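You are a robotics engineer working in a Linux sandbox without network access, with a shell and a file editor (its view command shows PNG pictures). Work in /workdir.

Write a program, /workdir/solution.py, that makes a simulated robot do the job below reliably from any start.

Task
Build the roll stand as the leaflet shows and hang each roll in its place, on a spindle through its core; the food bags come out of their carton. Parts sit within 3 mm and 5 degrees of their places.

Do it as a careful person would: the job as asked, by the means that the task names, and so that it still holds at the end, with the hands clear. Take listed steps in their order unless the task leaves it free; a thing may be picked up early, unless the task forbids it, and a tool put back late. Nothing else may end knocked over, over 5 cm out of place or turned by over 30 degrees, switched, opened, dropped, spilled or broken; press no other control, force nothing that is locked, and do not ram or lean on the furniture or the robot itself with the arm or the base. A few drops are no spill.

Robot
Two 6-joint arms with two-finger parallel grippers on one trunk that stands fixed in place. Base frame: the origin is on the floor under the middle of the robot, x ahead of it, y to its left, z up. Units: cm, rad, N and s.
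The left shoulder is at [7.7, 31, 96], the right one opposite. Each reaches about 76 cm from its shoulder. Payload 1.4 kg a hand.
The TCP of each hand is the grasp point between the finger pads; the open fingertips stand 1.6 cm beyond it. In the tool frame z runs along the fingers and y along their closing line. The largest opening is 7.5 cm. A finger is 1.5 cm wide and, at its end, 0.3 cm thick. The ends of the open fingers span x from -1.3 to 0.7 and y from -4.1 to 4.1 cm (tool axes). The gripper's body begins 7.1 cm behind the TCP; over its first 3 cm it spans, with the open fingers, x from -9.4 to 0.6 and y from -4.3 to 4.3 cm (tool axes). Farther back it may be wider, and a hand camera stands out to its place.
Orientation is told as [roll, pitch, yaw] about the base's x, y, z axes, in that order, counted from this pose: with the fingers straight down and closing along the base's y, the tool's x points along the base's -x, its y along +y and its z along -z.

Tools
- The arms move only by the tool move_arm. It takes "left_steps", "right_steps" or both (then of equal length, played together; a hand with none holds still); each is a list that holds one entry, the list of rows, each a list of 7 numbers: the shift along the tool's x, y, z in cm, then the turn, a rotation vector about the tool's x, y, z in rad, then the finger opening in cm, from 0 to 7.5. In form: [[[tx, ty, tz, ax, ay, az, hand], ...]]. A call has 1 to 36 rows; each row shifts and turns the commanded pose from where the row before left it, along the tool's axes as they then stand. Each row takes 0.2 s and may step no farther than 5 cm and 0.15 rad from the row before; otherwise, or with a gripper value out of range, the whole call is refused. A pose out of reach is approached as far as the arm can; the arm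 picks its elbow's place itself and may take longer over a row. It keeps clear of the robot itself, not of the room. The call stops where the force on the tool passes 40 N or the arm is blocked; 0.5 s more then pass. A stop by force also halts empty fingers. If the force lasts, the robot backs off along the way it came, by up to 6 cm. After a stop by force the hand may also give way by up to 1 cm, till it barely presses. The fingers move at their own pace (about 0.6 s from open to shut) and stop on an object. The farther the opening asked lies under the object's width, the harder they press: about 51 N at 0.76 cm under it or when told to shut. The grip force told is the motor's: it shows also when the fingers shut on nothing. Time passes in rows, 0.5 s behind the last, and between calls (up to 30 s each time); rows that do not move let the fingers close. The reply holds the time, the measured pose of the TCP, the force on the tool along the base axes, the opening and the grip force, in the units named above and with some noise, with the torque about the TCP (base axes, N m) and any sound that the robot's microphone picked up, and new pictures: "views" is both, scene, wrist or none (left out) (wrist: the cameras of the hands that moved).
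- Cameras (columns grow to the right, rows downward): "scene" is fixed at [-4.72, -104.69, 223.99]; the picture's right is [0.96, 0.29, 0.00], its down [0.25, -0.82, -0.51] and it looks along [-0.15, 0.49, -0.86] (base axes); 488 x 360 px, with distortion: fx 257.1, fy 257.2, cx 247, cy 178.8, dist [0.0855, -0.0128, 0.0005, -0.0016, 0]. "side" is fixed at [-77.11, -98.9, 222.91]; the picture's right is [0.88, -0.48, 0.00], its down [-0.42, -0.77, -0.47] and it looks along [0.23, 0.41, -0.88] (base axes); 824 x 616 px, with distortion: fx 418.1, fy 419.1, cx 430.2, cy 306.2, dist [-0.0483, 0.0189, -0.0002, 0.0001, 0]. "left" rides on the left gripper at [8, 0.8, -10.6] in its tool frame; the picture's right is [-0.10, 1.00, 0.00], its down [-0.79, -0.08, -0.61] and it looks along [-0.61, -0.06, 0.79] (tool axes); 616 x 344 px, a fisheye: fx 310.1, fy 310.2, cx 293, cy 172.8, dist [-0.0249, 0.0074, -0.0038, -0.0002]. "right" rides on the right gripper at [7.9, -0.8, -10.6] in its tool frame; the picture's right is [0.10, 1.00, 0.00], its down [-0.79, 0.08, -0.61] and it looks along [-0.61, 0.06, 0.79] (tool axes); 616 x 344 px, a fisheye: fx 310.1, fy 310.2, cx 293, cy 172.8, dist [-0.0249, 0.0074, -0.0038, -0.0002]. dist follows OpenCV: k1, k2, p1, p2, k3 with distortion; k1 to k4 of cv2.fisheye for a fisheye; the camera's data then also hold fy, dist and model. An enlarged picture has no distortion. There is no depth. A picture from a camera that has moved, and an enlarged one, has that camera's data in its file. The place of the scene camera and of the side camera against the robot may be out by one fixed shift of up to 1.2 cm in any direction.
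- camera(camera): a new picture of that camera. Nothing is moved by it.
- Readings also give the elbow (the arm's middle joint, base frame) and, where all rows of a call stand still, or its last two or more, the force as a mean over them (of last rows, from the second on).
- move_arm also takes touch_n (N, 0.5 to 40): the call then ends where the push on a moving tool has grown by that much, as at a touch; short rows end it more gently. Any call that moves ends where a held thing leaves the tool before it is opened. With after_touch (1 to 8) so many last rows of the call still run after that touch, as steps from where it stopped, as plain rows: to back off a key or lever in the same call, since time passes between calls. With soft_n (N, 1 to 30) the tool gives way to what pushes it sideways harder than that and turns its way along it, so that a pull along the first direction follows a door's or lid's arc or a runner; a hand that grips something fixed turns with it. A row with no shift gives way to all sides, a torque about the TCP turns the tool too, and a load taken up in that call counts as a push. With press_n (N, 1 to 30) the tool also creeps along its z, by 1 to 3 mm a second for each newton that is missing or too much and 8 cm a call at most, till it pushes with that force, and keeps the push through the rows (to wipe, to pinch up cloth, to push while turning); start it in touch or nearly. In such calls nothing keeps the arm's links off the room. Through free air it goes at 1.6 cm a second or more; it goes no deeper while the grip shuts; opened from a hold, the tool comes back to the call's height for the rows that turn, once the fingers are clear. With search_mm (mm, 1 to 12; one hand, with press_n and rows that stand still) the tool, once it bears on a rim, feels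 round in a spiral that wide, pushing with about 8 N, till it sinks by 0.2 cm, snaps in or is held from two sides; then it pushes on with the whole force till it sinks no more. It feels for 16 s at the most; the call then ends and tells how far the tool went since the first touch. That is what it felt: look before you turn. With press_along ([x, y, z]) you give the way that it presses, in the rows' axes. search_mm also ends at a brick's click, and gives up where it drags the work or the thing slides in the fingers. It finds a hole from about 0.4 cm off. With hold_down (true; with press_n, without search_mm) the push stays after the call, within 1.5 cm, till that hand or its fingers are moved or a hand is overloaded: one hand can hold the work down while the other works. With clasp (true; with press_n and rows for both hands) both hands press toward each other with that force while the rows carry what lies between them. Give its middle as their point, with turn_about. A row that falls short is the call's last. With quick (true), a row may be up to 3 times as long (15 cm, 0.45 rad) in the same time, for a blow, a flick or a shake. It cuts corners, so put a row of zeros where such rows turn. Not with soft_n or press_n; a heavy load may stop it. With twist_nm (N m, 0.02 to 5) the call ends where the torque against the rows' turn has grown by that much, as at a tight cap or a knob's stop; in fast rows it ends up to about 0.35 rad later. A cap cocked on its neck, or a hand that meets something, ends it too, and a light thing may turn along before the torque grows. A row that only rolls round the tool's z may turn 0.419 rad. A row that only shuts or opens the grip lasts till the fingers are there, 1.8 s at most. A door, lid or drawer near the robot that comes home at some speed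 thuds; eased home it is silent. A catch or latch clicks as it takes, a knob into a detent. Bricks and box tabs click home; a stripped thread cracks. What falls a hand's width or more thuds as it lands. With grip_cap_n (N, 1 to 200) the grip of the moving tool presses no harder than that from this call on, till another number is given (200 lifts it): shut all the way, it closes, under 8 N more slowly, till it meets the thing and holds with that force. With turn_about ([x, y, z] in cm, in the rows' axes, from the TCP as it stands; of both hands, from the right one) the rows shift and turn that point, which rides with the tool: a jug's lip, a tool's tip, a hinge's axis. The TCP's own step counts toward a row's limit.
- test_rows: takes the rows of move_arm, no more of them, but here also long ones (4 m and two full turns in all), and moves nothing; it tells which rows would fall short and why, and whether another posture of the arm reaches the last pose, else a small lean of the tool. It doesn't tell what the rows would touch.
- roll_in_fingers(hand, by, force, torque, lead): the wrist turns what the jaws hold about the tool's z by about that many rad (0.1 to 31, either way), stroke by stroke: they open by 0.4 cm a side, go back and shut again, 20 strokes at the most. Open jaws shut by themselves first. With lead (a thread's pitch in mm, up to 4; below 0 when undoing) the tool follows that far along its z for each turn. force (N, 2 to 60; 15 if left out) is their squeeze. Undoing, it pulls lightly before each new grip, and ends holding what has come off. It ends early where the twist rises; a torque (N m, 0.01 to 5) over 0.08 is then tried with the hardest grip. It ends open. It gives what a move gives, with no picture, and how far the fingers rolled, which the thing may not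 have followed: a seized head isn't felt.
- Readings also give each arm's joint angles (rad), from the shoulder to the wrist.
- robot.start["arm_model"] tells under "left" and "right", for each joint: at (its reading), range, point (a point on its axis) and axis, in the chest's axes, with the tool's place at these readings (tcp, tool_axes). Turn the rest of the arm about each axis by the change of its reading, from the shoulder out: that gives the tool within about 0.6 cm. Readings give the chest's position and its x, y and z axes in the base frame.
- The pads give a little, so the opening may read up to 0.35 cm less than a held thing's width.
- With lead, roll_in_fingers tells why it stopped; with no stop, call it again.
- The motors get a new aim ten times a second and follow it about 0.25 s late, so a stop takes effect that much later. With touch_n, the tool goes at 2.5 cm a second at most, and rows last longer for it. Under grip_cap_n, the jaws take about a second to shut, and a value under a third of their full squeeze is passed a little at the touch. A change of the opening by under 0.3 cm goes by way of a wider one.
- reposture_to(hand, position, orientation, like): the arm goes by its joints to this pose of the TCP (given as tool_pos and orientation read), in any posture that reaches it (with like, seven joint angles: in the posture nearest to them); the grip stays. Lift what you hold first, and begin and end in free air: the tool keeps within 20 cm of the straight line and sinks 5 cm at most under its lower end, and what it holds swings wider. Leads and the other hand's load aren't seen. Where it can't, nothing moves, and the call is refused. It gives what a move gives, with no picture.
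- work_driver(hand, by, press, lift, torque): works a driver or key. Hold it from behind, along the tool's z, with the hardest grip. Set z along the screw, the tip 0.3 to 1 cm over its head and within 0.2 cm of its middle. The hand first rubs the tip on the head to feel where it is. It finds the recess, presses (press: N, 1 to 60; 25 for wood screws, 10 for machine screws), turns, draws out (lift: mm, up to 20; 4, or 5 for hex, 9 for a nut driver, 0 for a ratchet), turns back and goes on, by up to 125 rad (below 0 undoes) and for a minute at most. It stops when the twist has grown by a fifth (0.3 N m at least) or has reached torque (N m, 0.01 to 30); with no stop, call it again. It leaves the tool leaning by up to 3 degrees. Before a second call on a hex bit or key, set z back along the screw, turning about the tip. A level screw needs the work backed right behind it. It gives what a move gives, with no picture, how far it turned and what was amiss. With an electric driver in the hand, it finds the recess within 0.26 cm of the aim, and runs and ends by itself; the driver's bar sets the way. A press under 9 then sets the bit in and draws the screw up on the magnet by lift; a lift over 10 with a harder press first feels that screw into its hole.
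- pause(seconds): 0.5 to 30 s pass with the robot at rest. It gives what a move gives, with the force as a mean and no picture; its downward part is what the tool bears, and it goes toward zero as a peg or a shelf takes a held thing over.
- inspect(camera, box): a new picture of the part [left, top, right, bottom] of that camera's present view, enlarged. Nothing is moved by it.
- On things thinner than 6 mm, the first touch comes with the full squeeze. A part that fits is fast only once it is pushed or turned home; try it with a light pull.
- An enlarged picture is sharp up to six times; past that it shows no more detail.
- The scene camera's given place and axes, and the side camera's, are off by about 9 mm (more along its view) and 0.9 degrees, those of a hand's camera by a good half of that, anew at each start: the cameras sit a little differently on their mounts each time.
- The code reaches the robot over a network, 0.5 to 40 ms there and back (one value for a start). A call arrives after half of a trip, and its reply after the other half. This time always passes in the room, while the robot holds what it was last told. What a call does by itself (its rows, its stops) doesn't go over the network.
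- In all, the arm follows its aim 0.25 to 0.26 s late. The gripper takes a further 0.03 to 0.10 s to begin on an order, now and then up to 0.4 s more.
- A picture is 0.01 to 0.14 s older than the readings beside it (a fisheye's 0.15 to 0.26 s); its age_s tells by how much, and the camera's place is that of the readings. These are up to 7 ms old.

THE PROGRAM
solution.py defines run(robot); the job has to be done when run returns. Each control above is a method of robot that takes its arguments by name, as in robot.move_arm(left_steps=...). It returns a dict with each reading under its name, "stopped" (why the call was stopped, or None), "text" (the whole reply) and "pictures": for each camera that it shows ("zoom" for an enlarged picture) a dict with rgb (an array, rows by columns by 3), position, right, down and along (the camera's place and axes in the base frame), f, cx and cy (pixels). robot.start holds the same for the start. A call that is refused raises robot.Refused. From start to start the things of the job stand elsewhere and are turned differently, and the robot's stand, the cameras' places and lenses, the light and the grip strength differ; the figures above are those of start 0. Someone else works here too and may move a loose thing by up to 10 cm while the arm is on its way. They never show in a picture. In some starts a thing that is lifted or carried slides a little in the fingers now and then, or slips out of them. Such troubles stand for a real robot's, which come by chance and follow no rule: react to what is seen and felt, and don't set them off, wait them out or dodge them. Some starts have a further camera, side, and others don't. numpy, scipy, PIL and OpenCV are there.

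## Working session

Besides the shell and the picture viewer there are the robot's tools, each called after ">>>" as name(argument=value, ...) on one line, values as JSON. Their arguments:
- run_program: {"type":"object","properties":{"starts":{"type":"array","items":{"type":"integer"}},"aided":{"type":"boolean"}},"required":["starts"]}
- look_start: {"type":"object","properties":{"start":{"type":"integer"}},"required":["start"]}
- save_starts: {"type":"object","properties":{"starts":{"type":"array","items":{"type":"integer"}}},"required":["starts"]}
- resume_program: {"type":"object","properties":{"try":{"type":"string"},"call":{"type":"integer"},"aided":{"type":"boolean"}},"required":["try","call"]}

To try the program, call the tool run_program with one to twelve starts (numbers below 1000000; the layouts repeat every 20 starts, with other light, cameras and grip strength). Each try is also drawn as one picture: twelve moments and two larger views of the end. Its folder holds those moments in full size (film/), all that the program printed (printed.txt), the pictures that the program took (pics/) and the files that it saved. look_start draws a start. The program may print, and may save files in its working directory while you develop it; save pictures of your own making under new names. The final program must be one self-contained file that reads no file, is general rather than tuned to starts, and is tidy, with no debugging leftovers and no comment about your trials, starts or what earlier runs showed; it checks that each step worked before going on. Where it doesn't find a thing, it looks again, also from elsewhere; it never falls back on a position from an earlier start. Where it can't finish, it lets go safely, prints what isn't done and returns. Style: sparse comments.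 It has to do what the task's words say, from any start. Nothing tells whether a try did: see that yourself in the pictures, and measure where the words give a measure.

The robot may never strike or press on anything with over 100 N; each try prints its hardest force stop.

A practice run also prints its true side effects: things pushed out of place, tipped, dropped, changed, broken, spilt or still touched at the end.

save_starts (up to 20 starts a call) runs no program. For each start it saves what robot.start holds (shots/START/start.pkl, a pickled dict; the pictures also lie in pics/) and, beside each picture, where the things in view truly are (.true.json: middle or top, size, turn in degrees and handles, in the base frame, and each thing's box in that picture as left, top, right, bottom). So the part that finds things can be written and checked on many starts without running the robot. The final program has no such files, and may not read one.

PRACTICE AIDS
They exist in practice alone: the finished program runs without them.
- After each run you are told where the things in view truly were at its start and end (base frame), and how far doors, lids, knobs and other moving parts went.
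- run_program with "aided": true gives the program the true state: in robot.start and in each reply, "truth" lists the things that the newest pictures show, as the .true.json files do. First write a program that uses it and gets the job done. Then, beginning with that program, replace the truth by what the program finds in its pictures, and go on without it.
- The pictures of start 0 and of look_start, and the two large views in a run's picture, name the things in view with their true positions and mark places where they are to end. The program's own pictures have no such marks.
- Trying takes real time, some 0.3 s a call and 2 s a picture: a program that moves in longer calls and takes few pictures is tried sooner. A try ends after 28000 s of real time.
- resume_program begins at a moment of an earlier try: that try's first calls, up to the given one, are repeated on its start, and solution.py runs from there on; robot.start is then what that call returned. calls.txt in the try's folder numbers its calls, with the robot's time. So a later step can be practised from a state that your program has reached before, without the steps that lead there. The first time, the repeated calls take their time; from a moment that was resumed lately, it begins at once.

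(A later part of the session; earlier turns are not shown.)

```bash
cd /workdir && python3 lg.py 025_start27 2 335 470 | cut -c1-240
```

```text
== runs/025_start27/log.txt
335 audit blue roll
336 MOVED blue cling film roll -2.9,0,7.6 tilt 11 near -0.1,-26.1,1.8
336 fit67 0.9s 489:0.94 494:0.86
336 *left (0.01,0.03,0.03|0,0,0)
336 *right (0.04,-0.01,-0.04|0.1,0,0)
336 *spindle (0.01,-0.01,-0.01|0,0,-0.1) 18:0.94 7:1.00
336 *base (-0.06,-0.01,0|-0.1,0.1,0) 811:0.88 157:0.86
336 *blue (-0.05,0.08,-0.02|0,0.1,0.5) 113:0.90 20:0.93
336 =SEEN blue (-2.9,0,7.6) tilt 11 h 4.2 err (0,0,0.1|-0.2)
336 =SEEN spindle (-2.8,-0.1,8.3) tilt 45 h 1.7 err (-0.1,0,0.1|0.2)
336 =SEEN base (0,0,1.4) tilt 0 h 2.8 err (0,0,0.2|0.4)
336 STEP t=781
336 load white roll
336 TAKE right white x-3.0 z0.3 l0.2 s0.0
336 jaws right 7.50 -> w 7.5
337 go right (39.3,-64.5,82|180,11,180) ->  off (-0.12,-0.03,0.32|0.1,-0.6,-0.2) F -4,4,1 w 7.5
338 settle right (39.3,-64.5,81|180,11,180) 0.50
339 seek right white
340 fit68 0.4s 393:0.84
340 *right (-0.04,0.08,0.04|0.1,0.2,0.1)
340 *white (-0.13,0.06,0.12|0,0.2,-0.1) 70:0.97 15:1.00
340 =SEEN white (-8,-50.3,0.9) tilt 79 h 4.7 err (-0.1,-0.1,0.2|-0.1) -> True -> True
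340 jaws right 6.00 -> w 5.97
341 settle right (39.2,-64.4,80.3|180,11,180) 0.25
342 slide right (39.2,-64.4,76.3|180,11,180) ->  off (0.11,-0.03,-0.01|0,0,0.2) F 0,0,1 w 5.97
343 settle right (39.2,-64.4,76.1|180,11,180) 0.20 5
343 jaws right 0 -> w 4.01
344 lift right
344 slide right (39.2,-64.4,79.2|-180,11,180) ->  off (-0.41,0.32,-0.92|1,1,0) F 1,-1,-2 w 4.01
345 TAKE left spindle x-12.3 z0.4 l0.7 s-0.3
345 jaws left 7.50 -> w 7.47
346 go left (39.3,5.3,81.2|-158,38,-167) ->  off (0.07,-0.14,-0.08|-0.1,0.2,0.2) F 1,0,3 w 7.47
347 settle left (39.3,5,80.2|-158,38,-167) 0.50
348 seek left spindle
349 fit69 1.1s 553:0.92
349 *left (-0.02,0.06,-0.1|-0.1,0.1,0)
349 *spindle (-0.06,-0.04,-0.03|0,-0.1,-0.2) 48:0.99 13:0.96
349 =SEEN spindle (0,17.9,1.8) tilt 15 h 1.5 err (0,0,0|0.1)
349 =SEEN white (-8.4,-50,2.8) tilt 85 h 4.7 err (-0.1,0,0.3|-0.1) -> True -> True
349 jaws left 2.20 -> w 2.18
350 settle left (39.2,4.8,79.4|-158,38,-167) 0.25
351 slide left (39.2,4,77|-158,38,-167) ->  off (-0.11,0.08,-0.03|0.3,0.4,-0.3) F 1,0,2 w 2.18
352 settle left (39.2,4,76.8|-158,38,-167) 0.20 5
353 jaws left 0 -> w 1.07
354 lift left
354 slide left (39.4,3.9,80|-157,39,-167) ->  off (0.03,0.17,-0.24|0.1,0.1,0.1) F 0,0,-2 w 1.07
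355 thread white spindle
355 line_up white (-12.1,0,0.5|180,41,180) 26.10
355 go left (39.3,24.1,92.9|180,41,101) ->  off (-0.19,0.16,-0.1|0.6,0.1,-0.1) F -5,-3,-2 w 1.07
356 go right (47.7,-18.3,92.6|-139,9,-71) ->  off (-0.31,-0.21,-0.52|-0.5,1.2,-0.1) F 7,1,-1 w 4.01
357 show left (41.1,14.1,92.2|-178,41,102)
357 go left (51.9,1.5,96.1|-178,41,102) ->  off (-0.08,-0.11,0.1|0,-0.2,-0.2) F -9,4,-3 w 1.07
359 fit70 2.8s 599:0.85 547:0.92
359 *left (-0.06,-0.06,0|-0.1,-0.1,-0.1)
359 *right (-0.01,-0.02,-0.02|-0.1,0,0.1)
359 *spindle (-0.15,0.1,0.04|0,0.3,0.4) 90:1.00 12:0.93
359 *white (0.06,-0.02,-0.08|0,0.3,-0.2) 123:0.89 88:0.86
359 =SEEN white (-4,-1.2,16.9) tilt 45 h 5.7 err (-0.1,0,0.2|-0.8)
359 =SEEN spindle (3,3.9,21.1) tilt 2 h 1.4 err (-0.1,0,0.1|-0.1)
359 go left (39.8,22,92|-178,41,102) ->  off (0.17,0.07,0.21|0.3,-0.3,0) F 0,0,1 w 1.07
360 settle left (39.8,22,91.9|-178,41,102) 0.25 22
362 fit71 2.1s 397:0.87 466:0.90
362 *left (-0.03,-0.01,-0.01|-0.1,-0.1,-0.1)
362 *right (-0.01,-0.01,-0.01|0,0,0)
362 *white (-0.04,-0.01,0.09|0,0,0) 74:0.90 42:0.86
362 =SEEN white (-4.1,-1.1,16.9) tilt 45 h 5.7 err (-0.1,-0.1,0.2|-0.8)
362 =SEEN spindle (-9.5,24.1,16.8) tilt 2 h 1.5 err (0,0.2,0.1|-0.5)
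362 run_in white spindle (0,0,0|-40,0,180) 0.00
362 slide left (41.5,13,91.9|-178,41,102) ->  off (-0.03,0.07,-0.14|-0.1,0.2,-0.1) F -6,2,-2 w 1.07
363 slide left (43.2,4.3,91.9|-178,41,102) ->  off (-0.19,0.1,-0.09|0,0.2,-0.1) F -7,5,-1 w 1.07
364 slide left (44.7,-3.7,92|-178,41,102) ->  off (-0.18,0.05,-0.31|0,0.4,-0.2) F -3,2,-1 w 1.07
365 slide left (44.7,-3.7,92|-178,41,102) ->  off (-0.14,0.02,-0.27|0.1,0.4,-0.1) F -2,2,-1 w 1.07
366 RELEASE spindle (0.04,0.43,-0.31|-0.2,-62.3,168.7) F -2,2,-1
366 let_go left white
367 jaws left 4.70 -> w 4.69
368 slide left (44.6,-3.7,97|-178,41,102) ->  off (-0.12,-0.13,-0.32|0,0.3,-0.3) F -9,5,-3 w 4.69 -> 0.03 -> 0.03
369 hang right white roll
369 go right (42.8,-11.1,87.8|180,12,89)
369 park left
370 rise right 2.50
370 park left
370 rise right 2.50
370 park left
370 rise right 2.50
370 park left
370 rise right 2.50
370 park left
370 !! go no free way for the right hand
370 PRINT Setback: no free way for the right hand.
370 RECOVER 1 t=868
371 rise left 1.50
372 rise right 1.50
372 seek left white
373 fit72 2.7s 612:0.83 455:0.90
373 *left (0.04,0.15,-0.13|0.1,0,0)
373 *right (0,0.01,0|0,0,0)
373 *white (0,0.01,-0.01|0,0.1,0.1) 118:0.90 65:0.86
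373 =SEEN white (-4.3,-1.1,16.7) tilt 45 h 5.9 err (-0.1,-0.1,0.2|-0.8)
373 =SEEN spindle (-4.1,-1.2,16) tilt 47 h 1.9 err (-0.3,0,0.2|-0.8) -> True -> True
373 seek left spindle
374 fit73 4.6s 611:0.82 453:0.91
374 *left (0,0.04,-0.04|0,0,0)
374 *right (0.01,0,-0.01|0,0,0)
374 *spindle (-0.12,-0.1,0.02|0,-0.1,-0.3) 14:0.91 8:0.88
374 *white (0,0,-0.01|0,0,0) 120:0.89 67:0.86
374 =SEEN spindle (-4.1,-1.2,16) tilt 46 h 1.9 err (-0.2,-0.1,0.3|-1.0)
374 =SEEN white (-4.3,-1.1,16.7) tilt 45 h 5.8 err (-0.1,-0.1,0.2|-0.8) -> False
374 watch left
374 go left (33.2,-6.5,94.2|-161,20,-150) ->  off (-0.05,-0.1,-0.3|0.4,0.1,-0.1) F -2,5,0 w 4.69
376 fit74 1.8s 615:0.89 455:0.90
376 *left (-0.05,0.05,-0.09|-0.1,0.1,0.1)
376 *right (0.02,0,-0.01|0,0,0)
376 *spindle (0.07,0,-0.02|0,0,0) 16:0.93 5:1.00
376 *white (0.04,0,-0.02|0,-0.3,0) 98:0.95 40:0.92
376 =SEEN spindle (-4.1,-1.2,16) tilt 47 h 1.9 err (-0.2,0,0.2|-0.9)
376 =SEEN white (-4.3,-1.1,16.7) tilt 45 h 5.8 err (-0.1,-0.1,0.2|-0.6) -> False
376 watch left
376 go left (46.3,0,102.4|165,-2,33) ->  off (0.12,0.28,0.02|-0.3,-0.3,0.1) F -1,0,-1 w 4.69
378 fit75 1.1s 715:0.84 456:0.91
378 *left (-0.17,0.03,-0.06|0,0,0.2)
378 *right (-0.02,-0.01,0.01|-0.1,0,0)
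378 *spindle (0.07,0.03,0|0,0,0) 19:0.84 5:0.80
378 *white (0.06,0,-0.08|0,-0.3,-0.1) 165:0.94 87:0.92
378 =SEEN spindle (-4.2,-1.1,16) tilt 46 h 1.9 err (-0.1,0.1,0.2|-0.7)
378 =SEEN white (-4.3,-1.1,16.7) tilt 45 h 5.8 err (-0.1,0,0.1|-0.4) -> False
378 watch left
378 go left (35.1,3.1,95|162,21,65) ->  off (0.24,-0.35,0.34|0,0.1,0.2) F 5,-3,2 w 4.69
380 fit76 1.5s 566:0.89 453:0.91
380 *left (0.02,0,0.08|-0.1,0.2,-0.1)
380 *right (-0.01,-0.01,0.01|0,0,0)
380 *spindle (-0.08,0.03,0|0,-0.1,0.1) 23:0.98 10:0.95
380 *white (-0.03,0.01,0.02|0,0.3,0.1) 139:0.97 92:0.96
380 =SEEN spindle (-4.2,-1.1,16) tilt 46 h 1.9 err (-0.1,0,0.2|-0.7)
380 =SEEN white (-4.3,-1.1,16.7) tilt 45 h 5.8 err (-0.1,0,0.2|-0.5) -> False
380 watch left
380 go left (54.9,-6.1,101.2|139,38,38) ->  off (0.06,0.2,0|0.2,0,0.2) F -9,3,-2 w 4.69
382 fit77 2.8s 560:0.85 453:0.91
382 *left (-0.29,0.01,0|0.1,0,0)
382 *right (-0.03,-0.01,0.01|0,0,0)
382 *spindle (0.01,-0.03,-0.02|0,0,-0.1) 20:0.90 6:1.00
382 *white (0.05,0,-0.03|0,-0.3,0) 184:0.96 92:0.95
382 =SEEN spindle (-4.2,-1.1,16) tilt 47 h 1.9 err (-0.1,0,0.1|-0.6)
382 =SEEN white (-4.3,-1.1,16.7) tilt 45 h 5.8 err (-0.1,0.1,0.1|-0.4) -> False -> False
382 forget spindle
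382 seek left base
383 MOVED roll spindle -4.2,-1.1,16 tilt 47 near -2.8,-0.1,8.3
383 fit78 1.1s 557:0.83
383 *left (-0.05,-0.01,0.02|0,0,0)
383 *base (-0.07,-0.02,-0.03|-0.1,0.1,-0.2) 347:0.80 98:0.81
383 =SEEN base (0,0,1.4) tilt 0 h 2.8 err (-0.2,0,0.1|0.0)
383 =SEEN white (-4.3,-1.1,16.7) tilt 45 h 5.9 err (-0.1,0.1,0.1|-0.3)
383 RELOCATE base (-0.02,-0.02,-0.02|0,0.1,0) -> True -> True
383 find spindle
383 scan
383 jaws left 7.50 -> w 7.47
384 watch left
384 go left (35.8,-0.8,95.6|-156,-20,-165) ->  off (-0.04,-0.01,-0.01|-0.2,0.1,-0.2) F 8,-3,2 w 7.47
386 fit79 1.0s 680:0.83
386 *left (-0.08,-0.03,-0.03|0.1,0,-0.2)
386 FOUND spindle (-12.3,-0.1,7.4|0,0,90)
386 WRONG spindle (-2.8,-0.1,8.3) tilt 45 h 1.7 err (-9.5,-0.1,-0.9|0.2)
386 STEP t=915
386 load white roll
386 TAKE left spindle x-6.1 z0.4 l0.6 s0.0
386 jaws left 7.50 -> w 7.47
387 go left (39,-8,87.1|180,34,89) ->  off (0.47,2.66,-0.63|4.5,1.9,4.8) F 6,3,2 w 7.48
388 settle left (39,-8,86.1|180,34,89) 0.50
393 seek left spindle
394 MOVED roll spindle -5,-5.7,15 tilt 46 near -4.2,-1.1,16
394 fit80 1.3s 468:0.86
394 *left (0.24,0.24,0|-0.3,0.4,-0.5)
394 *spindle (-0.05,0.21,-0.22|0,0.8,-0.4) 52:0.81 0:0.00
394 WRONG spindle (-2.8,-0.1,8.3) tilt 45 h 1.7 err (-9.7,-0.1,-1.1|-0.3)
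394 =SEEN white (-4.9,-5.6,15.5) tilt 50 h 7.6 err (0,0.4,0.1|-1.1)
394 RELOCATE spindle (0,-0.04,0|0,0,0.4) -> True -> True
394 go left (38.9,-8,85.8|180,35,88) ->  off (0.24,1.02,-0.48|3.2,-1.1,1.6) F 6,6,1 w 7.48
396 MOVED roll spindle -5.3,-5.9,14.9 tilt 46 near -5,-5.7,15
396 fit81 1.2s 509:0.86
396 *left (0.04,0.01,0.02|0,0.2,-0.1)
396 *spindle (0,0.04,0|0,0,0.1) 35:0.55 0:0.00
396 jaws left 2.20 -> w 2.28
397 settle left (38.8,-8,85|-180,35,89) 0.25
402 slide left (38.8,-8.1,82.4|-180,35,89)
403 reply None ['left hand out of reach, approached as far as the arm can: row 3 (row 3: the arm would meet the other arm; short by 0.8 cm and 0.0 rad)'] -> out of reach off (-0.04,-0.59,2.17|-1.4,-0.7,-0.8) F -1,2,3 w 2.23
403 slide left (38.8,-8,85.8|-180,35,89) ->  off (0.06,-0.09,-0.93|0.2,-0.2,0.2) F -4,4,0 w 2.25
404 forget spindle
404 !! load the fingers met something on their way to the spindle
404 PRINT Setback: the fingers met something on their way to the spindle.
404 RECOVER 2 t=953
405 rise left 1.50
405 slide left (38.9,-8.1,85.8|180,35,89) ->  off (-0.1,0.29,-0.75|0.9,0.7,0.2) F -2,1,-2 w 2.23
407 rise right 1.50
407 seek left white
408 MOVED roll spindle -4.8,-1.5,15.5 tilt 44 near -4.2,-1.1,16
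408 fit82 3.8s 445:0.87 447:0.87
408 *left (-0.21,-0.33,-0.02|0.2,-0.3,0.3)
408 *right (0.02,-0.07,0.02|0,0.1,-0.1)
408 *white (-0.16,0.09,0.19|0,-1.8,0.7) 80:0.91 45:0.85
408 =SEEN white (-4.8,-2.4,16.2) tilt 47 h 5.8 err (0,0,0.2|-0.4) -> True -> True
408 put_back right
408 put_down right
408 go right (47.8,-40.3,80.5|180,9,178) ->  off (0.34,0.25,0.09|-0.4,-0.5,0.3) F -9,3,-1 w 4.01
410 MOVED roll spindle 1.4,-25.4,4.6 tilt 85 near -5.3,-5.9,14.9
410 fit83 1.2s 502:0.77
410 *right (0.06,0.16,0.01|0.2,0.3,0)
410 *white (0.07,0,-0.08|0,0.9,-0.2) 62:0.96 25:0.93
410 slide right (47.7,-40.3,78.6|180,10,178) ->  off (0.15,-0.07,0.15|-0.3,-0.1,-0.3) F 0,1,0 w 4.01
411 settle right (47.7,-40.3,78.1|180,10,178) 0.25
412 slide right (47.7,-40.3,77|180,10,178) ->  off (-0.02,-0.02,0.42|0,-0.1,0.1) F -1,0,2 w 4.01
413 RELEASE white (-0.02,-26.12,2.32|0,-0.1,0.1) F -1,0,2
413 let_go right board
414 jaws right 6.50 -> w 6.51
415 slide right (47.6,-40.4,82.4|180,10,178) ->  off (0.24,-0.05,0.42|0,-0.6,-0.2) F -6,2,-1 w 6.51
416 seek left base
417 MOVED white food bag roll 0,-26.2,2 tilt 90 near -8,-50.3,0.9
417 MOVED roll spindle 0.9,-26.3,1.3 tilt 136 near 1.4,-25.4,4.6
417 fit84 1.1s 417:0.89
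417 *left (-0.01,-0.02,0|0,-0.1,0)
417 *base (-0.01,0.14,0.04|-0.1,0.1,0.1) 379:0.89 132:0.82
417 =SEEN base (0,0,1.4) tilt 0 h 2.8 err (-0.1,0.1,0.2|0.4) -> True -> True
417 find spindle
417 scan
417 jaws right 7.50 -> w 7.5
418 park left
419 watch right
419 go right (46.8,-7.3,100.1|171,-13,104) ->  off (0.01,-0.04,-0.08|0.2,-0.1,0.1) F -2,-1,-1 w 7.5
421 fit85 2.7s 784:0.84
421 *right (0.06,-0.04,-0.03|-0.1,-0.1,0.1)
421 scan
421 jaws right 7.50 -> w 7.5
422 watch right
422 go right (50.7,-16.1,98.2|-152,-18,-108) ->  off (0,0.08,0.07|0,-0.2,-0.3) F -8,-6,-3 w 7.5
424 fit86 2.1s 845:0.81
424 *right (0.03,0.04,0|0.1,0,0.1)
424 scan
424 jaws right 7.50 -> w 7.5
425 watch right
425 go right (50.6,-15.9,104.7|-167,-16,-58) ->  off (0.13,-0.06,0.02|-0.2,-0.2,0.1) F 8,4,3 w 7.5
427 fit87 0.5s 844:0.87
427 *right (-0.1,-0.02,-0.06|0.1,-0.2,0)
427 FOUND spindle (-12.2,-0.1,7.2|0,1,90)
427 WRONG spindle (-2.8,-0.1,8.3) tilt 45 h 1.7 err (-9.4,0,-1.1|0.1)
427 STEP t=1012
427 load white roll
427 TAKE right white x-3.0 z0.3 l0.3 s0.0
427 jaws right 7.50 -> w 7.5
428 go right (47.7,-40.3,83|180,17,179) ->  off (0.11,0.01,0.26|-0.2,-0.5,0.3) F 1,0,2 w 7.5
429 settle right (47.7,-40.3,82|180,17,179) 0.50
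430 seek right white
431 fit88 1.0s 526:0.84
431 *right (0,0.13,-0.02|0.1,0.1,-0.1)
431 *white (-0.3,-0.1,0.31|0,0.2,-0.3) 65:1.00 13:1.00
431 =SEEN white (0,-26.2,2) tilt 90 h 4.0 err (-0.4,0,0.3|0.1) -> True -> True
431 jaws right 6.50 -> w 6.5
432 settle right (47.4,-40.4,81.6|-180,17,179) 0.25
433 slide right (47.4,-40.4,77.5|-180,17,179) ->  off (0.08,0.08,0.05|0.1,0.1,0) F -1,0,1 w 6.5
434 settle right (47.4,-40.4,77.4|-180,17,179) 0.20 5
435 jaws right 0 -> w 4.0
436 lift right
436 slide right (47.2,-40.4,80.2|180,17,179) ->  off (-0.68,0.2,-0.9|0.5,1.7,0) F 0,0,-3 w 4.0
437 TAKE left spindle x-6.1 z0.4 l0.6 s0.0
437 jaws left 7.50 -> w 7.51
438 go left (39.1,-7.9,86.8|-180,35,89) ->  off (0.91,0.56,-0.96|0.1,0.3,0.6) F 4,-4,0 w 7.51
439 settle left (39.1,-7.9,85.8|-180,35,89) 0.50
441 seek left spindle
442 MOVED roll spindle 0.3,-26.2,3.3 tilt 137 near 1.4,-25.4,4.6
442 fit89 1.7s 464:0.84
442 *left (0,0.14,-0.01|-0.1,0,-0.1)
442 *spindle (0,-0.05,0.03|0,0,0) 47:0.37 0:0.00
442 fit90 2.0s 479:0.85
442 *left (-0.01,0.03,-0.01|0,0,0)
442 *spindle (0,-0.17,0.01|0,0,0.4) 36:0.30 0:0.00
442 =TRUE spindle (-2.8,-0.1,8.3) tilt 45 h 1.7 err (-9.4,0,-1.1|0.1)
442 =TRUE white (-0.7,-26.1,4) tilt 90 h 4.6 err (-0.3,0,0.4|-0.1)
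442 RELOCATE spindle (0,0.14,0|0,0,0) -> False
442 watch left
442 go left (33.4,-9.9,97.7|145,-16,40) ->  off (0.03,-0.16,-0.43|0.5,0.7,0.2) F 0,-1,-1 w 7.51
444 fit91 0.9s 523:0.92
444 *left (0.09,0.06,0.07|0,0,0)
444 *spindle (-0.21,-0.11,0.02|0,0.1,0.5) 12:0.97 8:0.96
444 WRONG spindle (-2.8,-0.1,8.3) tilt 45 h 1.7 err (-9.3,-0.2,-1.1|0.5)
444 =SEEN white (-0.7,-26.1,4) tilt 90 h 4.6 err (-0.3,0.1,0.3|-0.0) -> False
444 watch left
444 go left (33.6,-18.3,100.8|-147,7,-151) ->  off (-0.17,0.21,0.11|0.2,-0.5,-0.3) F -3,4,-2 w 7.51
446 fit92 0.8s 729:0.84
446 *left (0.14,-0.11,-0.08|0,0,0)
446 *spindle (-0.05,0.16,-0.03|0,0,-0.2) 56:0.61 1:1.00
446 fit93 1.0s 729:0.84
446 *left (0.03,-0.01,-0.01|0,0,0)
446 *spindle (0,0.16,-0.05|0,-0.1,0) 55:0.67 0:0.00
446 WRONG spindle (-2.8,-0.1,8.3) tilt 45 h 1.7 err (-9.5,-0.2,-1.1|0.5)
446 =SEEN white (-0.6,-26.1,4.1) tilt 90 h 4.7 err (-0.3,0.2,0.2|0.1)
446 RELOCATE spindle (0.22,-0.02,-0.01|0,0.2,-0.2) -> True -> True
446 go left (39,-8.1,85.7|-180,35,89) ->  off (0.13,-0.07,-0.05|0.2,-0.2,0.2) F -8,6,0 w 7.51
448 MOVED roll spindle 0.5,-26.2,3.4 tilt 136 near 0.3,-26.2,3.3
448 fit94 0.6s 455:0.84
448 *left (-0.11,-0.16,0.03|0.1,0,0)
448 *spindle (0,0.08,0.01|0,0,0.1) 36:0.17 0:0.00
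448 jaws left 4.70 -> w 4.67
449 settle left (38.9,-8.1,84.9|-180,35,89) 0.25
451 slide left (38.9,-8.2,82.4|-180,35,89) ->  off (0.19,0.1,-0.11|0.3,0,0.1) F -2,1,3 w 4.67
452 settle left (38.9,-8.2,82.2|-180,35,89) 0.20 5
453 jaws left 0 -> w 0.72
454 jaws left 4.70 -> w 4.72
455 slide left (38.9,-8.1,85.7|-180,35,89) ->  off (0.02,0.05,-0.27|0.1,0.1,0) F 0,0,-1 w 4.72
456 forget spindle
456 !! load the fingers did not close on the spindle
456 PRINT Setback: the fingers did not close on the spindle.
456 RECOVER 3 t=1081
457 rise left 1.50
458 rise right 1.50
458 scan
458 jaws left 7.50 -> w 7.5
459 watch left
459 go left (47.9,-9.1,94.2|150,-9,53) ->  off (-0.27,0.13,0.05|0.6,0.6,-0.1) F -8,10,-3 w 7.5
461 fit95 0.8s 674:0.80
461 *left (0.09,-0.04,0|-0.1,-0.1,0)
461 scan
461 park left
462 watch right
462 go right (50.8,-17.8,106.5|-146,-14,-85) ->  off (-0.15,0.04,-0.46|0.2,0.8,-0.2) F 6,4,2 w 3.99
464 MOVED roll spindle 11.8,29.5,1.7 tilt 14 near 0,27.8,1.8
464 fit96 0.6s 622:0.87
464 *right (0.05,0.02,-0.02|0,-0.1,0.1)
464 seek left white
465 fit97 1.2s 644:0.83 624:0.87
465 *left (0.03,0.08,-0.11|0.1,-0.1,0.1)
465 *right (0.02,0,0.01|0,0,0)
465 *white (0.01,0,0.04|0,0.5,0) 132:0.94 81:0.93
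465 =SEEN white (0,-0.5,29.4) tilt 58 h 14.1 err (-0.2,0,0.2|-0.6) -> True -> True
465 seek left base
466 fit98 0.6s 636:0.83
466 *left (0.01,0.02,-0.03|0,0,0.1)
466 *base (0.06,-0.06,-0.03|-0.1,0,-0.1) 446:0.78 208:0.68
466 =SEEN base (0,0,1.4) tilt 0 h 2.8 err (0,-0.1,0.1|0.3)
466 =SEEN white (0,-0.5,29.4) tilt 58 h 14.2 err (-0.2,0,0.2|-0.7)
466 RELOCATE base (0.06,-0.06,-0.03|-0.1,-0.1,0) -> True -> True
466 find spindle
466 FOUND spindle (-12.2,0,7.7|0,-1,90)
466 WRONG spindle (-2.8,-0.1,8.3) tilt 45 h 1.7 err (-9.4,0,-0.6|-0.1)
466 STEP t=1106
466 load white roll
466 TAKE left spindle x-6.1 z0.4 l0.6 s0.0
466 jaws left 7.50 -> w 7.5
467 go left (39.2,-8,87.4|-180,34,89)
468 reply None ['left hand out of reach, approached as far as the arm can: row 22 (row 22: the arm would meet the other arm; short by 2.0 cm and 0.052 rad)']
468 !! go the left hand was stopped: out of reach
468 PRINT Setback: the left hand was stopped: out of reach.
468 RECOVER 4 t=1125
469 rise left 1.50
470 rise right 1.50
470 seek left white
```

```bash
cd /workdir && cat src/e_cell.py src/d_hand.py
```

```text
# ---------------------------------------------------------------- moving

FAR, SAFE_X = 7.5, -12.0
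JOINT_LEVERS = np.array([45, 50, 35, 25, 22, 15])


def clearance(points, parts, radius=0.0, far=FAR):
    """For each set of balls of this radius, how far it stays from the parts, up to far."""
    gaps = np.full(len(points), far + radius)
    low, high = points.min(1) - gaps[:, None], points.max(1) + gaps[:, None]
    for part in parts:
        pose, shape = part.pose, part.shape
        corners = apply(pose, box(*np.c_[shape.low, shape.high].ravel()))
        rows = np.flatnonzero(((low < corners.max(0)) & (high > corners.min(0))).all(1))
        local = apply(inv(pose), points[rows])
        row, k = np.nonzero(np.maximum(shape.low - local, local - shape.high).max(2) < gaps[rows, None])
        for some in np.array_split(np.arange(len(row)), len(row) // 5000 + 1):
            np.minimum.at(gaps, rows[row[some]], shape.distance(local[row[some], k[some]]))
    return gaps - radius


class Cell:
    """The robot among the things that it knows of."""

    def __init__(self, robot):
        self.robot = robot
        self.hands = self.left, self.right = [Hand(name, robot.start) for name in ("left", "right")]
        self.board, self.trunk = Part("board", BOARD, np.eye(4)), Part("trunk", TRUNK, np.eye(4))
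        shapes = {"rack": RACK, "chocks": CHOCKS, "leaflet": LEAFLET, "table": TABLE, "wall": WALL}
        self.fixtures = [self.board, self.trunk] + [Part(*item, np.eye(4), self.board) for item in shapes.items()]
        self.things, self.missing = [], []

    def other(self, hand):
        return self.left if hand is self.right else self.right

    def limbs(self, *hands):
        """The parts of these arms, and what they carry."""
        return [p for hand in hands for p in hand.body + hand.arm + [t for t in self.things if t.rides(hand)]]

    def still(self):
        return self.fixtures + [t for t in self.things if not any(t.rides(hand) for hand in self.hands)]

    def call(self, control, **arguments):
        reply = getattr(self.robot, control)(**arguments)
        for hand in self.hands:
            hand.read(reply)
        return reply

    def send(self, hand, poses, **options):
        """Commands these poses in turn. Returns None, or why the arm did not get through them."""
        if apart(hand.command, poses[0], 30) > 4.4:
            poses = np.concatenate([line(hand.command, poses[0])[1:-1], poses])
        for some in np.array_split(poses, -(-len(poses) // 36)):
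            steps = offset(np.concatenate([hand.command[None], some[:-1]]), some)
            rows = np.c_[steps, np.full(len(steps), hand.opening)].tolist()
            reply = self.call("move_arm", **{hand.name + "_steps": [rows]}, **options)
            hand.command = some[-1]
            if reply["stopped"] or "as far as the arm can" in reply["text"]:
                hand.command = hand.reading
                return reply["stopped"] or "out of reach"
        return None

    def follow(self, hand, path, pace, free=True, **options):
        """Goes along joint angles. In free air, what the arm falls short by is added to later commands."""
        stopped = self.send(hand, hand.rows(path, pace), **options)
        if free and not stopped:
            hand.lag = np.clip(hand.lag + 0.7 * (path[-1] - hand.q), -0.06, 0.06)
        self.check_hold(hand)
        return stopped

    def check_hold(self, hand):
        if hand.held and hand.width < 0.5 * hand.girth:
            part, hand.held = hand.held, None
            self.forget(part)
            raise Trouble(f"the {part.name} slipped out of the {hand.name} hand")

    def forget(self, part):
        """The part, and what goes with it, is no longer where it was thought to be."""
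        part.put(part.pose, self.board)
        lost = [part] + [thing for thing in self.things if thing.rides(part) and thing is not part]
        self.things = [thing for thing in self.things if thing not in lost]
        self.missing += lost

    def contents(self, part):
        return [thing for thing in self.things if thing.holder is part]

    def reframe(self, rod, pose):
        """Gives a round part other axes, and leaves it and its contents where they are."""
        inside = [(thing, thing.pose) for thing in self.contents(rod)]
        rod.doubt = carried(rod.doubt, inv(rod.pose) @ pose)
        rod.put(pose, rod.holder)
        for thing, kept in inside:
            thing.put(kept, rod)

    def relax(self, hand):
        """Stops pressing on whatever the hand touches."""
        self.follow(hand, np.array([hand.q] * 2), 1.0, free=False)

    def slide(self, hand, *targets, pace=1.5, **options):
        """Goes along straight lines."""
        return self.follow(hand, hand.way_to(*targets), pace, **options)

    def settle(self, hand, target, within=0.15, lever=10.0, way=-Z):
        """Goes to a pose in free air till the readings agree. Each go has a run-up, so that friction acts alike."""
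        (goal, before), room = hand.solve(np.array([target, along(-way) @ target]))
        before = goal + np.copysign(np.maximum(abs(before - goal), hand.FRICTION), before - goal) * (room[1] > 0.01)
        for attempt in range(5):
            if apart(hand.pose, target, lever) < within * 1.15 ** attempt:
                return
            stopped = self.follow(hand, np.vstack([hand.way_to(hand.pose_at(before)), goal]), 0.8)
            if stopped:
                raise Trouble(f"the {hand.name} hand was stopped: {stopped}")

    def jaws(self, hand, opening, **options):
        hand.opening = float(np.clip(opening, 0, OPEN))
        self.send(hand, np.array([hand.command] * 3), **options)

    def skin(self, hand):
        """Points all over the gripper and its load, in the tool's axes."""
        loads = [apply(inv(hand.pose) @ t.pose, t.shape.skin) for t in self.things if t.rides(hand)]
        return np.vstack([finger_skin(hand.width), BODY_SKIN] + loads)

    def gaps(self, hand, q, skin=None, parts=None, far=FAR):
        """For each row of joint angles, how far arm and skin stay from the parts, up to far."""
        skin = self.skin(hand) if skin is None else skin
        parts = self.still() + self.limbs(self.other(hand)) if parts is None else parts
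        bones = clearance(hand.bones(q), [part for part in parts if part is not self.trunk], ARM_RADIUS, far)
        return np.minimum(clearance(apply(hand.pose_at(q), skin), parts, far=far), bones)

    def overhang(self, poses):
        """How far these poses are from the part of the table on which a falling thing would stay."""
        return np.maximum(SAFE_X - (inv(self.board.pose) @ poses)[..., 0, 3], 0)

    def level(self, hand):
        """Whether something lies loose in the hand's load, so that it must not tilt."""
        return bool(hand.held and self.contents(hand.held))

    def route(self, hand, goal, margin):
        """A free path of joint angles to the goal, or None. It keeps the margin but for near its ends."""
        straight = self.level(hand)
        ends = np.array([hand.q, hand.solve(goal)[0]])
        slack = np.minimum(self.gaps(hand, ends) - 0.3, margin)
        share = np.clip(RANDOM.uniform(-0.4, 1.4, (160, 1)), 0, 1)
        if straight:
            between = nudge(hand.pose, share * offset(hand.pose, goal))
        else:
            between = hand.pose_at(ends[0] + share * (ends[1] - ends[0]) + RANDOM.normal(0, 0.12, (160, 6)))
        aside = RANDOM.uniform((-18, -16, -4), (10, 16, 24), (160, 3)) * RANDOM.uniform(0.2, 1, (160, 1))
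        q, room = hand.solve(along(aside) @ between)
        nodes = np.vstack([ends, q[room > 0.02]])
        if hand.held:
            overhang = self.overhang(hand.pose_at(nodes) @ hand.held.place)
            nodes = nodes[overhang < overhang[:2].max() + 1 + 8 * max(2 - margin, 0)]

        def leg(a, b):
            if straight:
                path, room = hand.solve(line(hand.pose_at(a), hand.pose_at(b), step=2.0))
            else:
                path, room = np.linspace(a, b, int(np.linalg.norm((b - a) * JOINT_LEVERS) / 1.8) + 2), np.ones(3)
            away = np.linalg.norm((path[:, None] - ends) * JOINT_LEVERS, axis=2)
            need = np.minimum((slack + 0.1 * away).min(1), margin)
            return path if (room[1:-1] > 0).all() and (self.gaps(hand, path, far=margin + 0.1) >= need).all() else None

        legs = {(0, 1): leg(*ends)}
        if legs[0, 1] is not None:
            return legs[0, 1]
        nodes = np.vstack([ends, nodes[2:][self.gaps(hand, nodes[2:], far=margin + 0.1) > margin]])
        cost = cdist(nodes * JOINT_LEVERS, nodes * JOINT_LEVERS) + 4
        while len(legs) < 120:
            before = dijkstra(cost, indices=0, return_predecessors=True)[1]
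            if before[1] < 0:
                break
            way = [1]
            while way[0]:
                way.insert(0, before[way[0]])
            for a, b in zip(way, way[1:]):
                if (a, b) not in legs:
                    legs[a, b] = leg(nodes[a], nodes[b])
                if legs[a, b] is None:
                    cost[a, b] = cost[b, a] = 0
                    near = np.linalg.norm((nodes[:, None] - nodes[[a, b]]) * JOINT_LEVERS, axis=2) < 10
                    cost[np.ix_(*near.T)] *= 1.3
                    break
            else:
                return np.vstack([legs[pair] for pair in zip(way, way[1:])])
        return None

    def rise(self, hand, margin):
        """Takes the hand straight up out of a tight place, if that way is free."""
        poses = raised(hand.pose, np.arange(15.0))
        q, room = hand.solve(poses)
        gaps = self.gaps(hand, q, far=margin + 0.1)
        free = np.logical_and.accumulate((gaps > min(gaps[0], 0.7) - 0.35) & (room > min(room[0], 0) - 0.02))
        best = np.argmax(np.where(free, gaps, -np.inf))
        if gaps[best] > gaps[0] + 0.3:
            self.slide(hand, poses[best], touch_n=30)

    def go(self, hand, goal):
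        """Goes to a pose around whatever is in the way. A spindle, held by its end, may droop."""
        margin = 4.0 if hand.held and hand.held.shape is SPINDLE else 2.5
        if hand.reaches(goal) < -0.01:
            raise Trouble(f"the {hand.name} hand cannot reach its goal")
        self.make_room(hand, goal[None])
        for share in (1.0, 0.8, 0.5, 0.3):
            path = self.route(hand, goal, margin * share)
            if path is not None:
                stopped = self.follow(hand, path, 2.0 if self.level(hand) else 2.6 if hand.held else 3.6)
                if stopped:
                    raise Trouble(f"the {hand.name} hand was stopped: {stopped}")
                return
            self.rise(hand, margin)
            if not self.other(hand).held:
                self.park(self.other(hand))
        raise Trouble(f"no free way for the {hand.name} hand")

    def make_room(self, hand, poses):
        """Parks the other hand if it is empty and near these poses."""
        other = self.other(hand)
        if not other.held and self.gaps(hand, hand.solve(poses)[0], parts=self.limbs(other)).min() < 2.5:
            self.park(other)

    def park(self, hand):
        y, yaw, lean = grid(np.arange(26, 50, 4.0), (-0.4, 0, 0.4), (0, 0.25))
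        poses = flat_pose(26, hand.side * y, 104, yaw) @ turn(Y, -lean) @ FINGERS_DOWN
        q, room = hand.solve(poses)
        goal = poses[np.argmax(np.minimum(self.gaps(hand, q), 5) + 0.1 * y - abs(yaw) - lean - 99 * (room < 0.04))]
        if apart(hand.pose, goal) < 3:
            return
        for margin in (3.0, 2.0, 1.5, 1.0):
            path = self.route(hand, goal, margin)
            if path is not None and not self.follow(hand, path, 3.0):
                return
            self.rise(hand, 3.0)
        raise Trouble(f"the {hand.name} hand cannot get out of the way")


# ---------------------------------------------------------------- hands

OPEN = 7.5
ARM_RADIUS = 4.5
BODY_SKIN = np.vstack([PALM.skin, CAMERA.skin])


def finger_skin(opening):
    half = np.asarray(opening)[..., None, None] / 2 * Y
    return np.concatenate([FINGERS[side].skin + side * half for side in (-1, 1)], -2)


class Hand:
    """An arm with its gripper and camera. Its true pose is its reading plus errors learnt from the pictures."""

    FRICTION = np.radians([0.12, 0.28, 0.16, 0.14, 0.14, 0.14])
    # Sigmas of the joints' offsets, their sag, the tool's offset, the shoulder's, and a rest that holds only nearby.
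    ERRORS = np.r_[np.radians([0.6, 0.7, 0.8, 2.2, 2.2, 1.5, 0, 0.7, 0.7, 1.5, 2, 1]),
                   [0.3] * 3, [0.01] * 3, 1.2, 1.2, 0.5, 0.008, 0.008, 0.025, [0.09] * 3, [0.003] * 3]

    def __init__(self, name, start):
        self.name, self.side = name, 1 if name == "left" else -1
        self.chain = Chain(start["arm_model"][name], np.array(start["chest position"]))
        self.mean, self.cov = np.zeros(30), np.eye(30)
        self.fingers = [Part("finger", FINGERS[side], np.eye(4), self) for side in (-1, 1)]
        self.body = self.fingers + [Part("palm", PALM, np.eye(4), self), Part("camera", CAMERA, np.eye(4), self)]
        lengths = np.linalg.norm(np.diff(self.chain.points[1:], axis=0), axis=1)
        self.links = [plain(OTHER, rings([(-3, ARM_RADIUS), (n + 3, ARM_RADIUS)], 8)) for n in lengths]
        self.held, self.girth, self.opening = None, 0.0, OPEN
        self.lag, self.drag, self.seen_at = np.zeros((3, 6))
        self.read(start)
        self.command = self.reading
        picture = start["pictures"][name]
        self.camera = Part("camera", None, inv(self.reading) @ camera_pose(picture), self)
        self.gains = white_balance(picture)
        self.lens = View(picture, self.camera, self.gains)

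    def read(self, reply):
        self.reading = along(reply[self.name + "_tool_pos"])
        self.reading[:3, :3] = Rotation.from_euler("xyz", reply[self.name + "_orientation"]).as_matrix()
        self.reading = self.reading @ FINGERS_DOWN
        self.q = self.chain.solve(self.reading)[0]
        self.width, self.force = reply[self.name + "_width"], np.array(reply[self.name + "_force"])
        for finger, side in zip(self.fingers, (-1, 1)):
            finger.place = shift(y=side * max(self.width, 0) / 2)
        self.place = self.pose_at(self.q)
        self.arm = self.arm_at(self.q)

    def arm_at(self, q):
        joints = self.chain.joints(q)[1]
        return [Part("arm", link, along(a) @ pointing(b - a)) for link, a, b in zip(self.links, joints[1:], joints[2:])]

    def ghost(self, pose):
        """The arm and the gripper as they will stand with the tool at this pose."""
        return self.arm_at(self.solve(pose)[0]) + [Part(part.name, part.shape, pose @ part.place) for part in self.body]

    @property
    def pose(self):
        return self.place

    def rides(self, other):
        return self is other

    def nearness(self, q):
        return np.exp(-np.linalg.norm(q - self.seen_at, axis=-1) / 0.6)

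    def slopes(self, q):
        """How each unknown error moves the tool at these joint angles, in the tool's axes."""
        T, points, axes = self.chain.joints(q)
        R, tcp = T[..., :3, :3], T[..., None, :3, 3]
        joints = np.concatenate([np.cross(axes, tcp - points) @ R, axes @ R], -1)
        load = (axes * np.cross((tcp + points[..., 5:, :]) / 2 - points, -Z)).sum(-1, keepdims=True) / 40
        shoulder = np.block([[R, 0 * R], [np.cross(np.eye(3), tcp - points[..., :1, :]) @ R, R]])
        tool = np.broadcast_to(np.eye(6), joints.shape)
        rest = tool * self.nearness(q)[..., None, None]
        return np.concatenate([joints, joints * load, tool, shoulder, rest], -2) * self.ERRORS[:, None]

    def pose_at(self, q):
        return nudge(self.chain.pose(q), self.mean @ self.slopes(q))

    def solve(self, T):
        """Joint angles that truly bring the tool to these poses, and the room left to the limits."""
        q, room = self.chain.solve(T)
        for _ in range(2):
            q, room = self.chain.solve(T @ inv(nudge(np.eye(4), self.mean @ self.slopes(q))))
        return q, room

    def reaches(self, *poses):
        """The least room over stacks of poses, element by element."""
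        return np.min([self.solve(T)[1] for T in np.broadcast_arrays(*poses)], axis=0)

    def way_to(self, *poses):
        """Joint angles along straight lines from here through these poses."""
        path, room = self.solve(line(self.pose, *poses))
        if room[1:].min() < min(room[0], 0) - 0.03:
            raise Trouble(f"the {self.name} hand cannot reach along its way")
        return np.vstack([self.q, path[1:]])

    def doubt(self):
        """The covariance of the tool's true pose, before a look."""
        keep = np.r_[np.ones(24), np.full(6, 0.9 * self.nearness(self.q))]
        self.mean, self.cov = self.mean * keep, self.cov * np.outer(keep, keep) + np.diag(1 - keep ** 2)
        self.seen_at = self.q
        self.place = self.pose_at(self.q)
        A = self.slopes(self.q)
        return A.T @ self.cov @ A

    def learn(self, cov):
        """Takes in that a look has put the tool at self.place, with this covariance."""
        A = self.slopes(self.q)
        before = A.T @ self.cov @ A
        gain = self.cov @ A @ inv(before)
        self.mean = self.mean + gain @ offset(self.pose_at(self.q), self.place)
        self.cov = self.cov - gain @ (before - cov) @ gain.T

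    def restart(self, place):
        """Drops what has been learnt, and takes in that the tool is at about this pose."""
        self.mean, self.cov = np.zeros(30), np.eye(30)
        cov, self.place = 0.05 * self.doubt(), place
        self.learn(cov)

    def shoulder(self):
        return self.chain.points[0] + (self.mean * self.ERRORS)[18:21]

    def bones(self, q):
        """Points along the arm's links."""
        points = self.chain.joints(q)[1]
        shares = np.linspace(0.2, 1, 5)[:, None]
        links = [points[..., k:k + 1, :] * (1 - shares) + points[..., k + 1:k + 2, :] * shares for k in (1, 2)]
        return np.concatenate(links + [points[..., 4:, :]], -2)

    def rows(self, path, pace):
        """The poses to command along a path of joint angles, with friction and lag allowed for."""
        poses = self.chain.pose(path)
        steps = offset(poses[:-1], poses[1:])
        cost = np.maximum(np.linalg.norm(steps[:, :3], axis=1), 27 * np.linalg.norm(steps[:, 3:], axis=1)) / pace
        way = np.r_[0, np.cumsum(cost)]
        share = np.linspace(0, 1, int(1.25 * way[-1]) + 3)
        eased = way[-1] * (share - np.sin(2 * np.pi * share) / (8 * np.pi))
        q = np.stack([np.interp(eased, way, joint) for joint in path.T], -1)
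        drags = []
        for step in np.diff(q, axis=0):
            self.drag = np.clip(self.drag + 4 * step, -self.FRICTION, self.FRICTION)
            drags.append(self.drag)
        q = q[1:] + self.lag + drags
        return self.chain.pose(np.clip(q, self.chain.limits[:, 0] + 0.004, self.chain.limits[:, 1] - 0.004))
```

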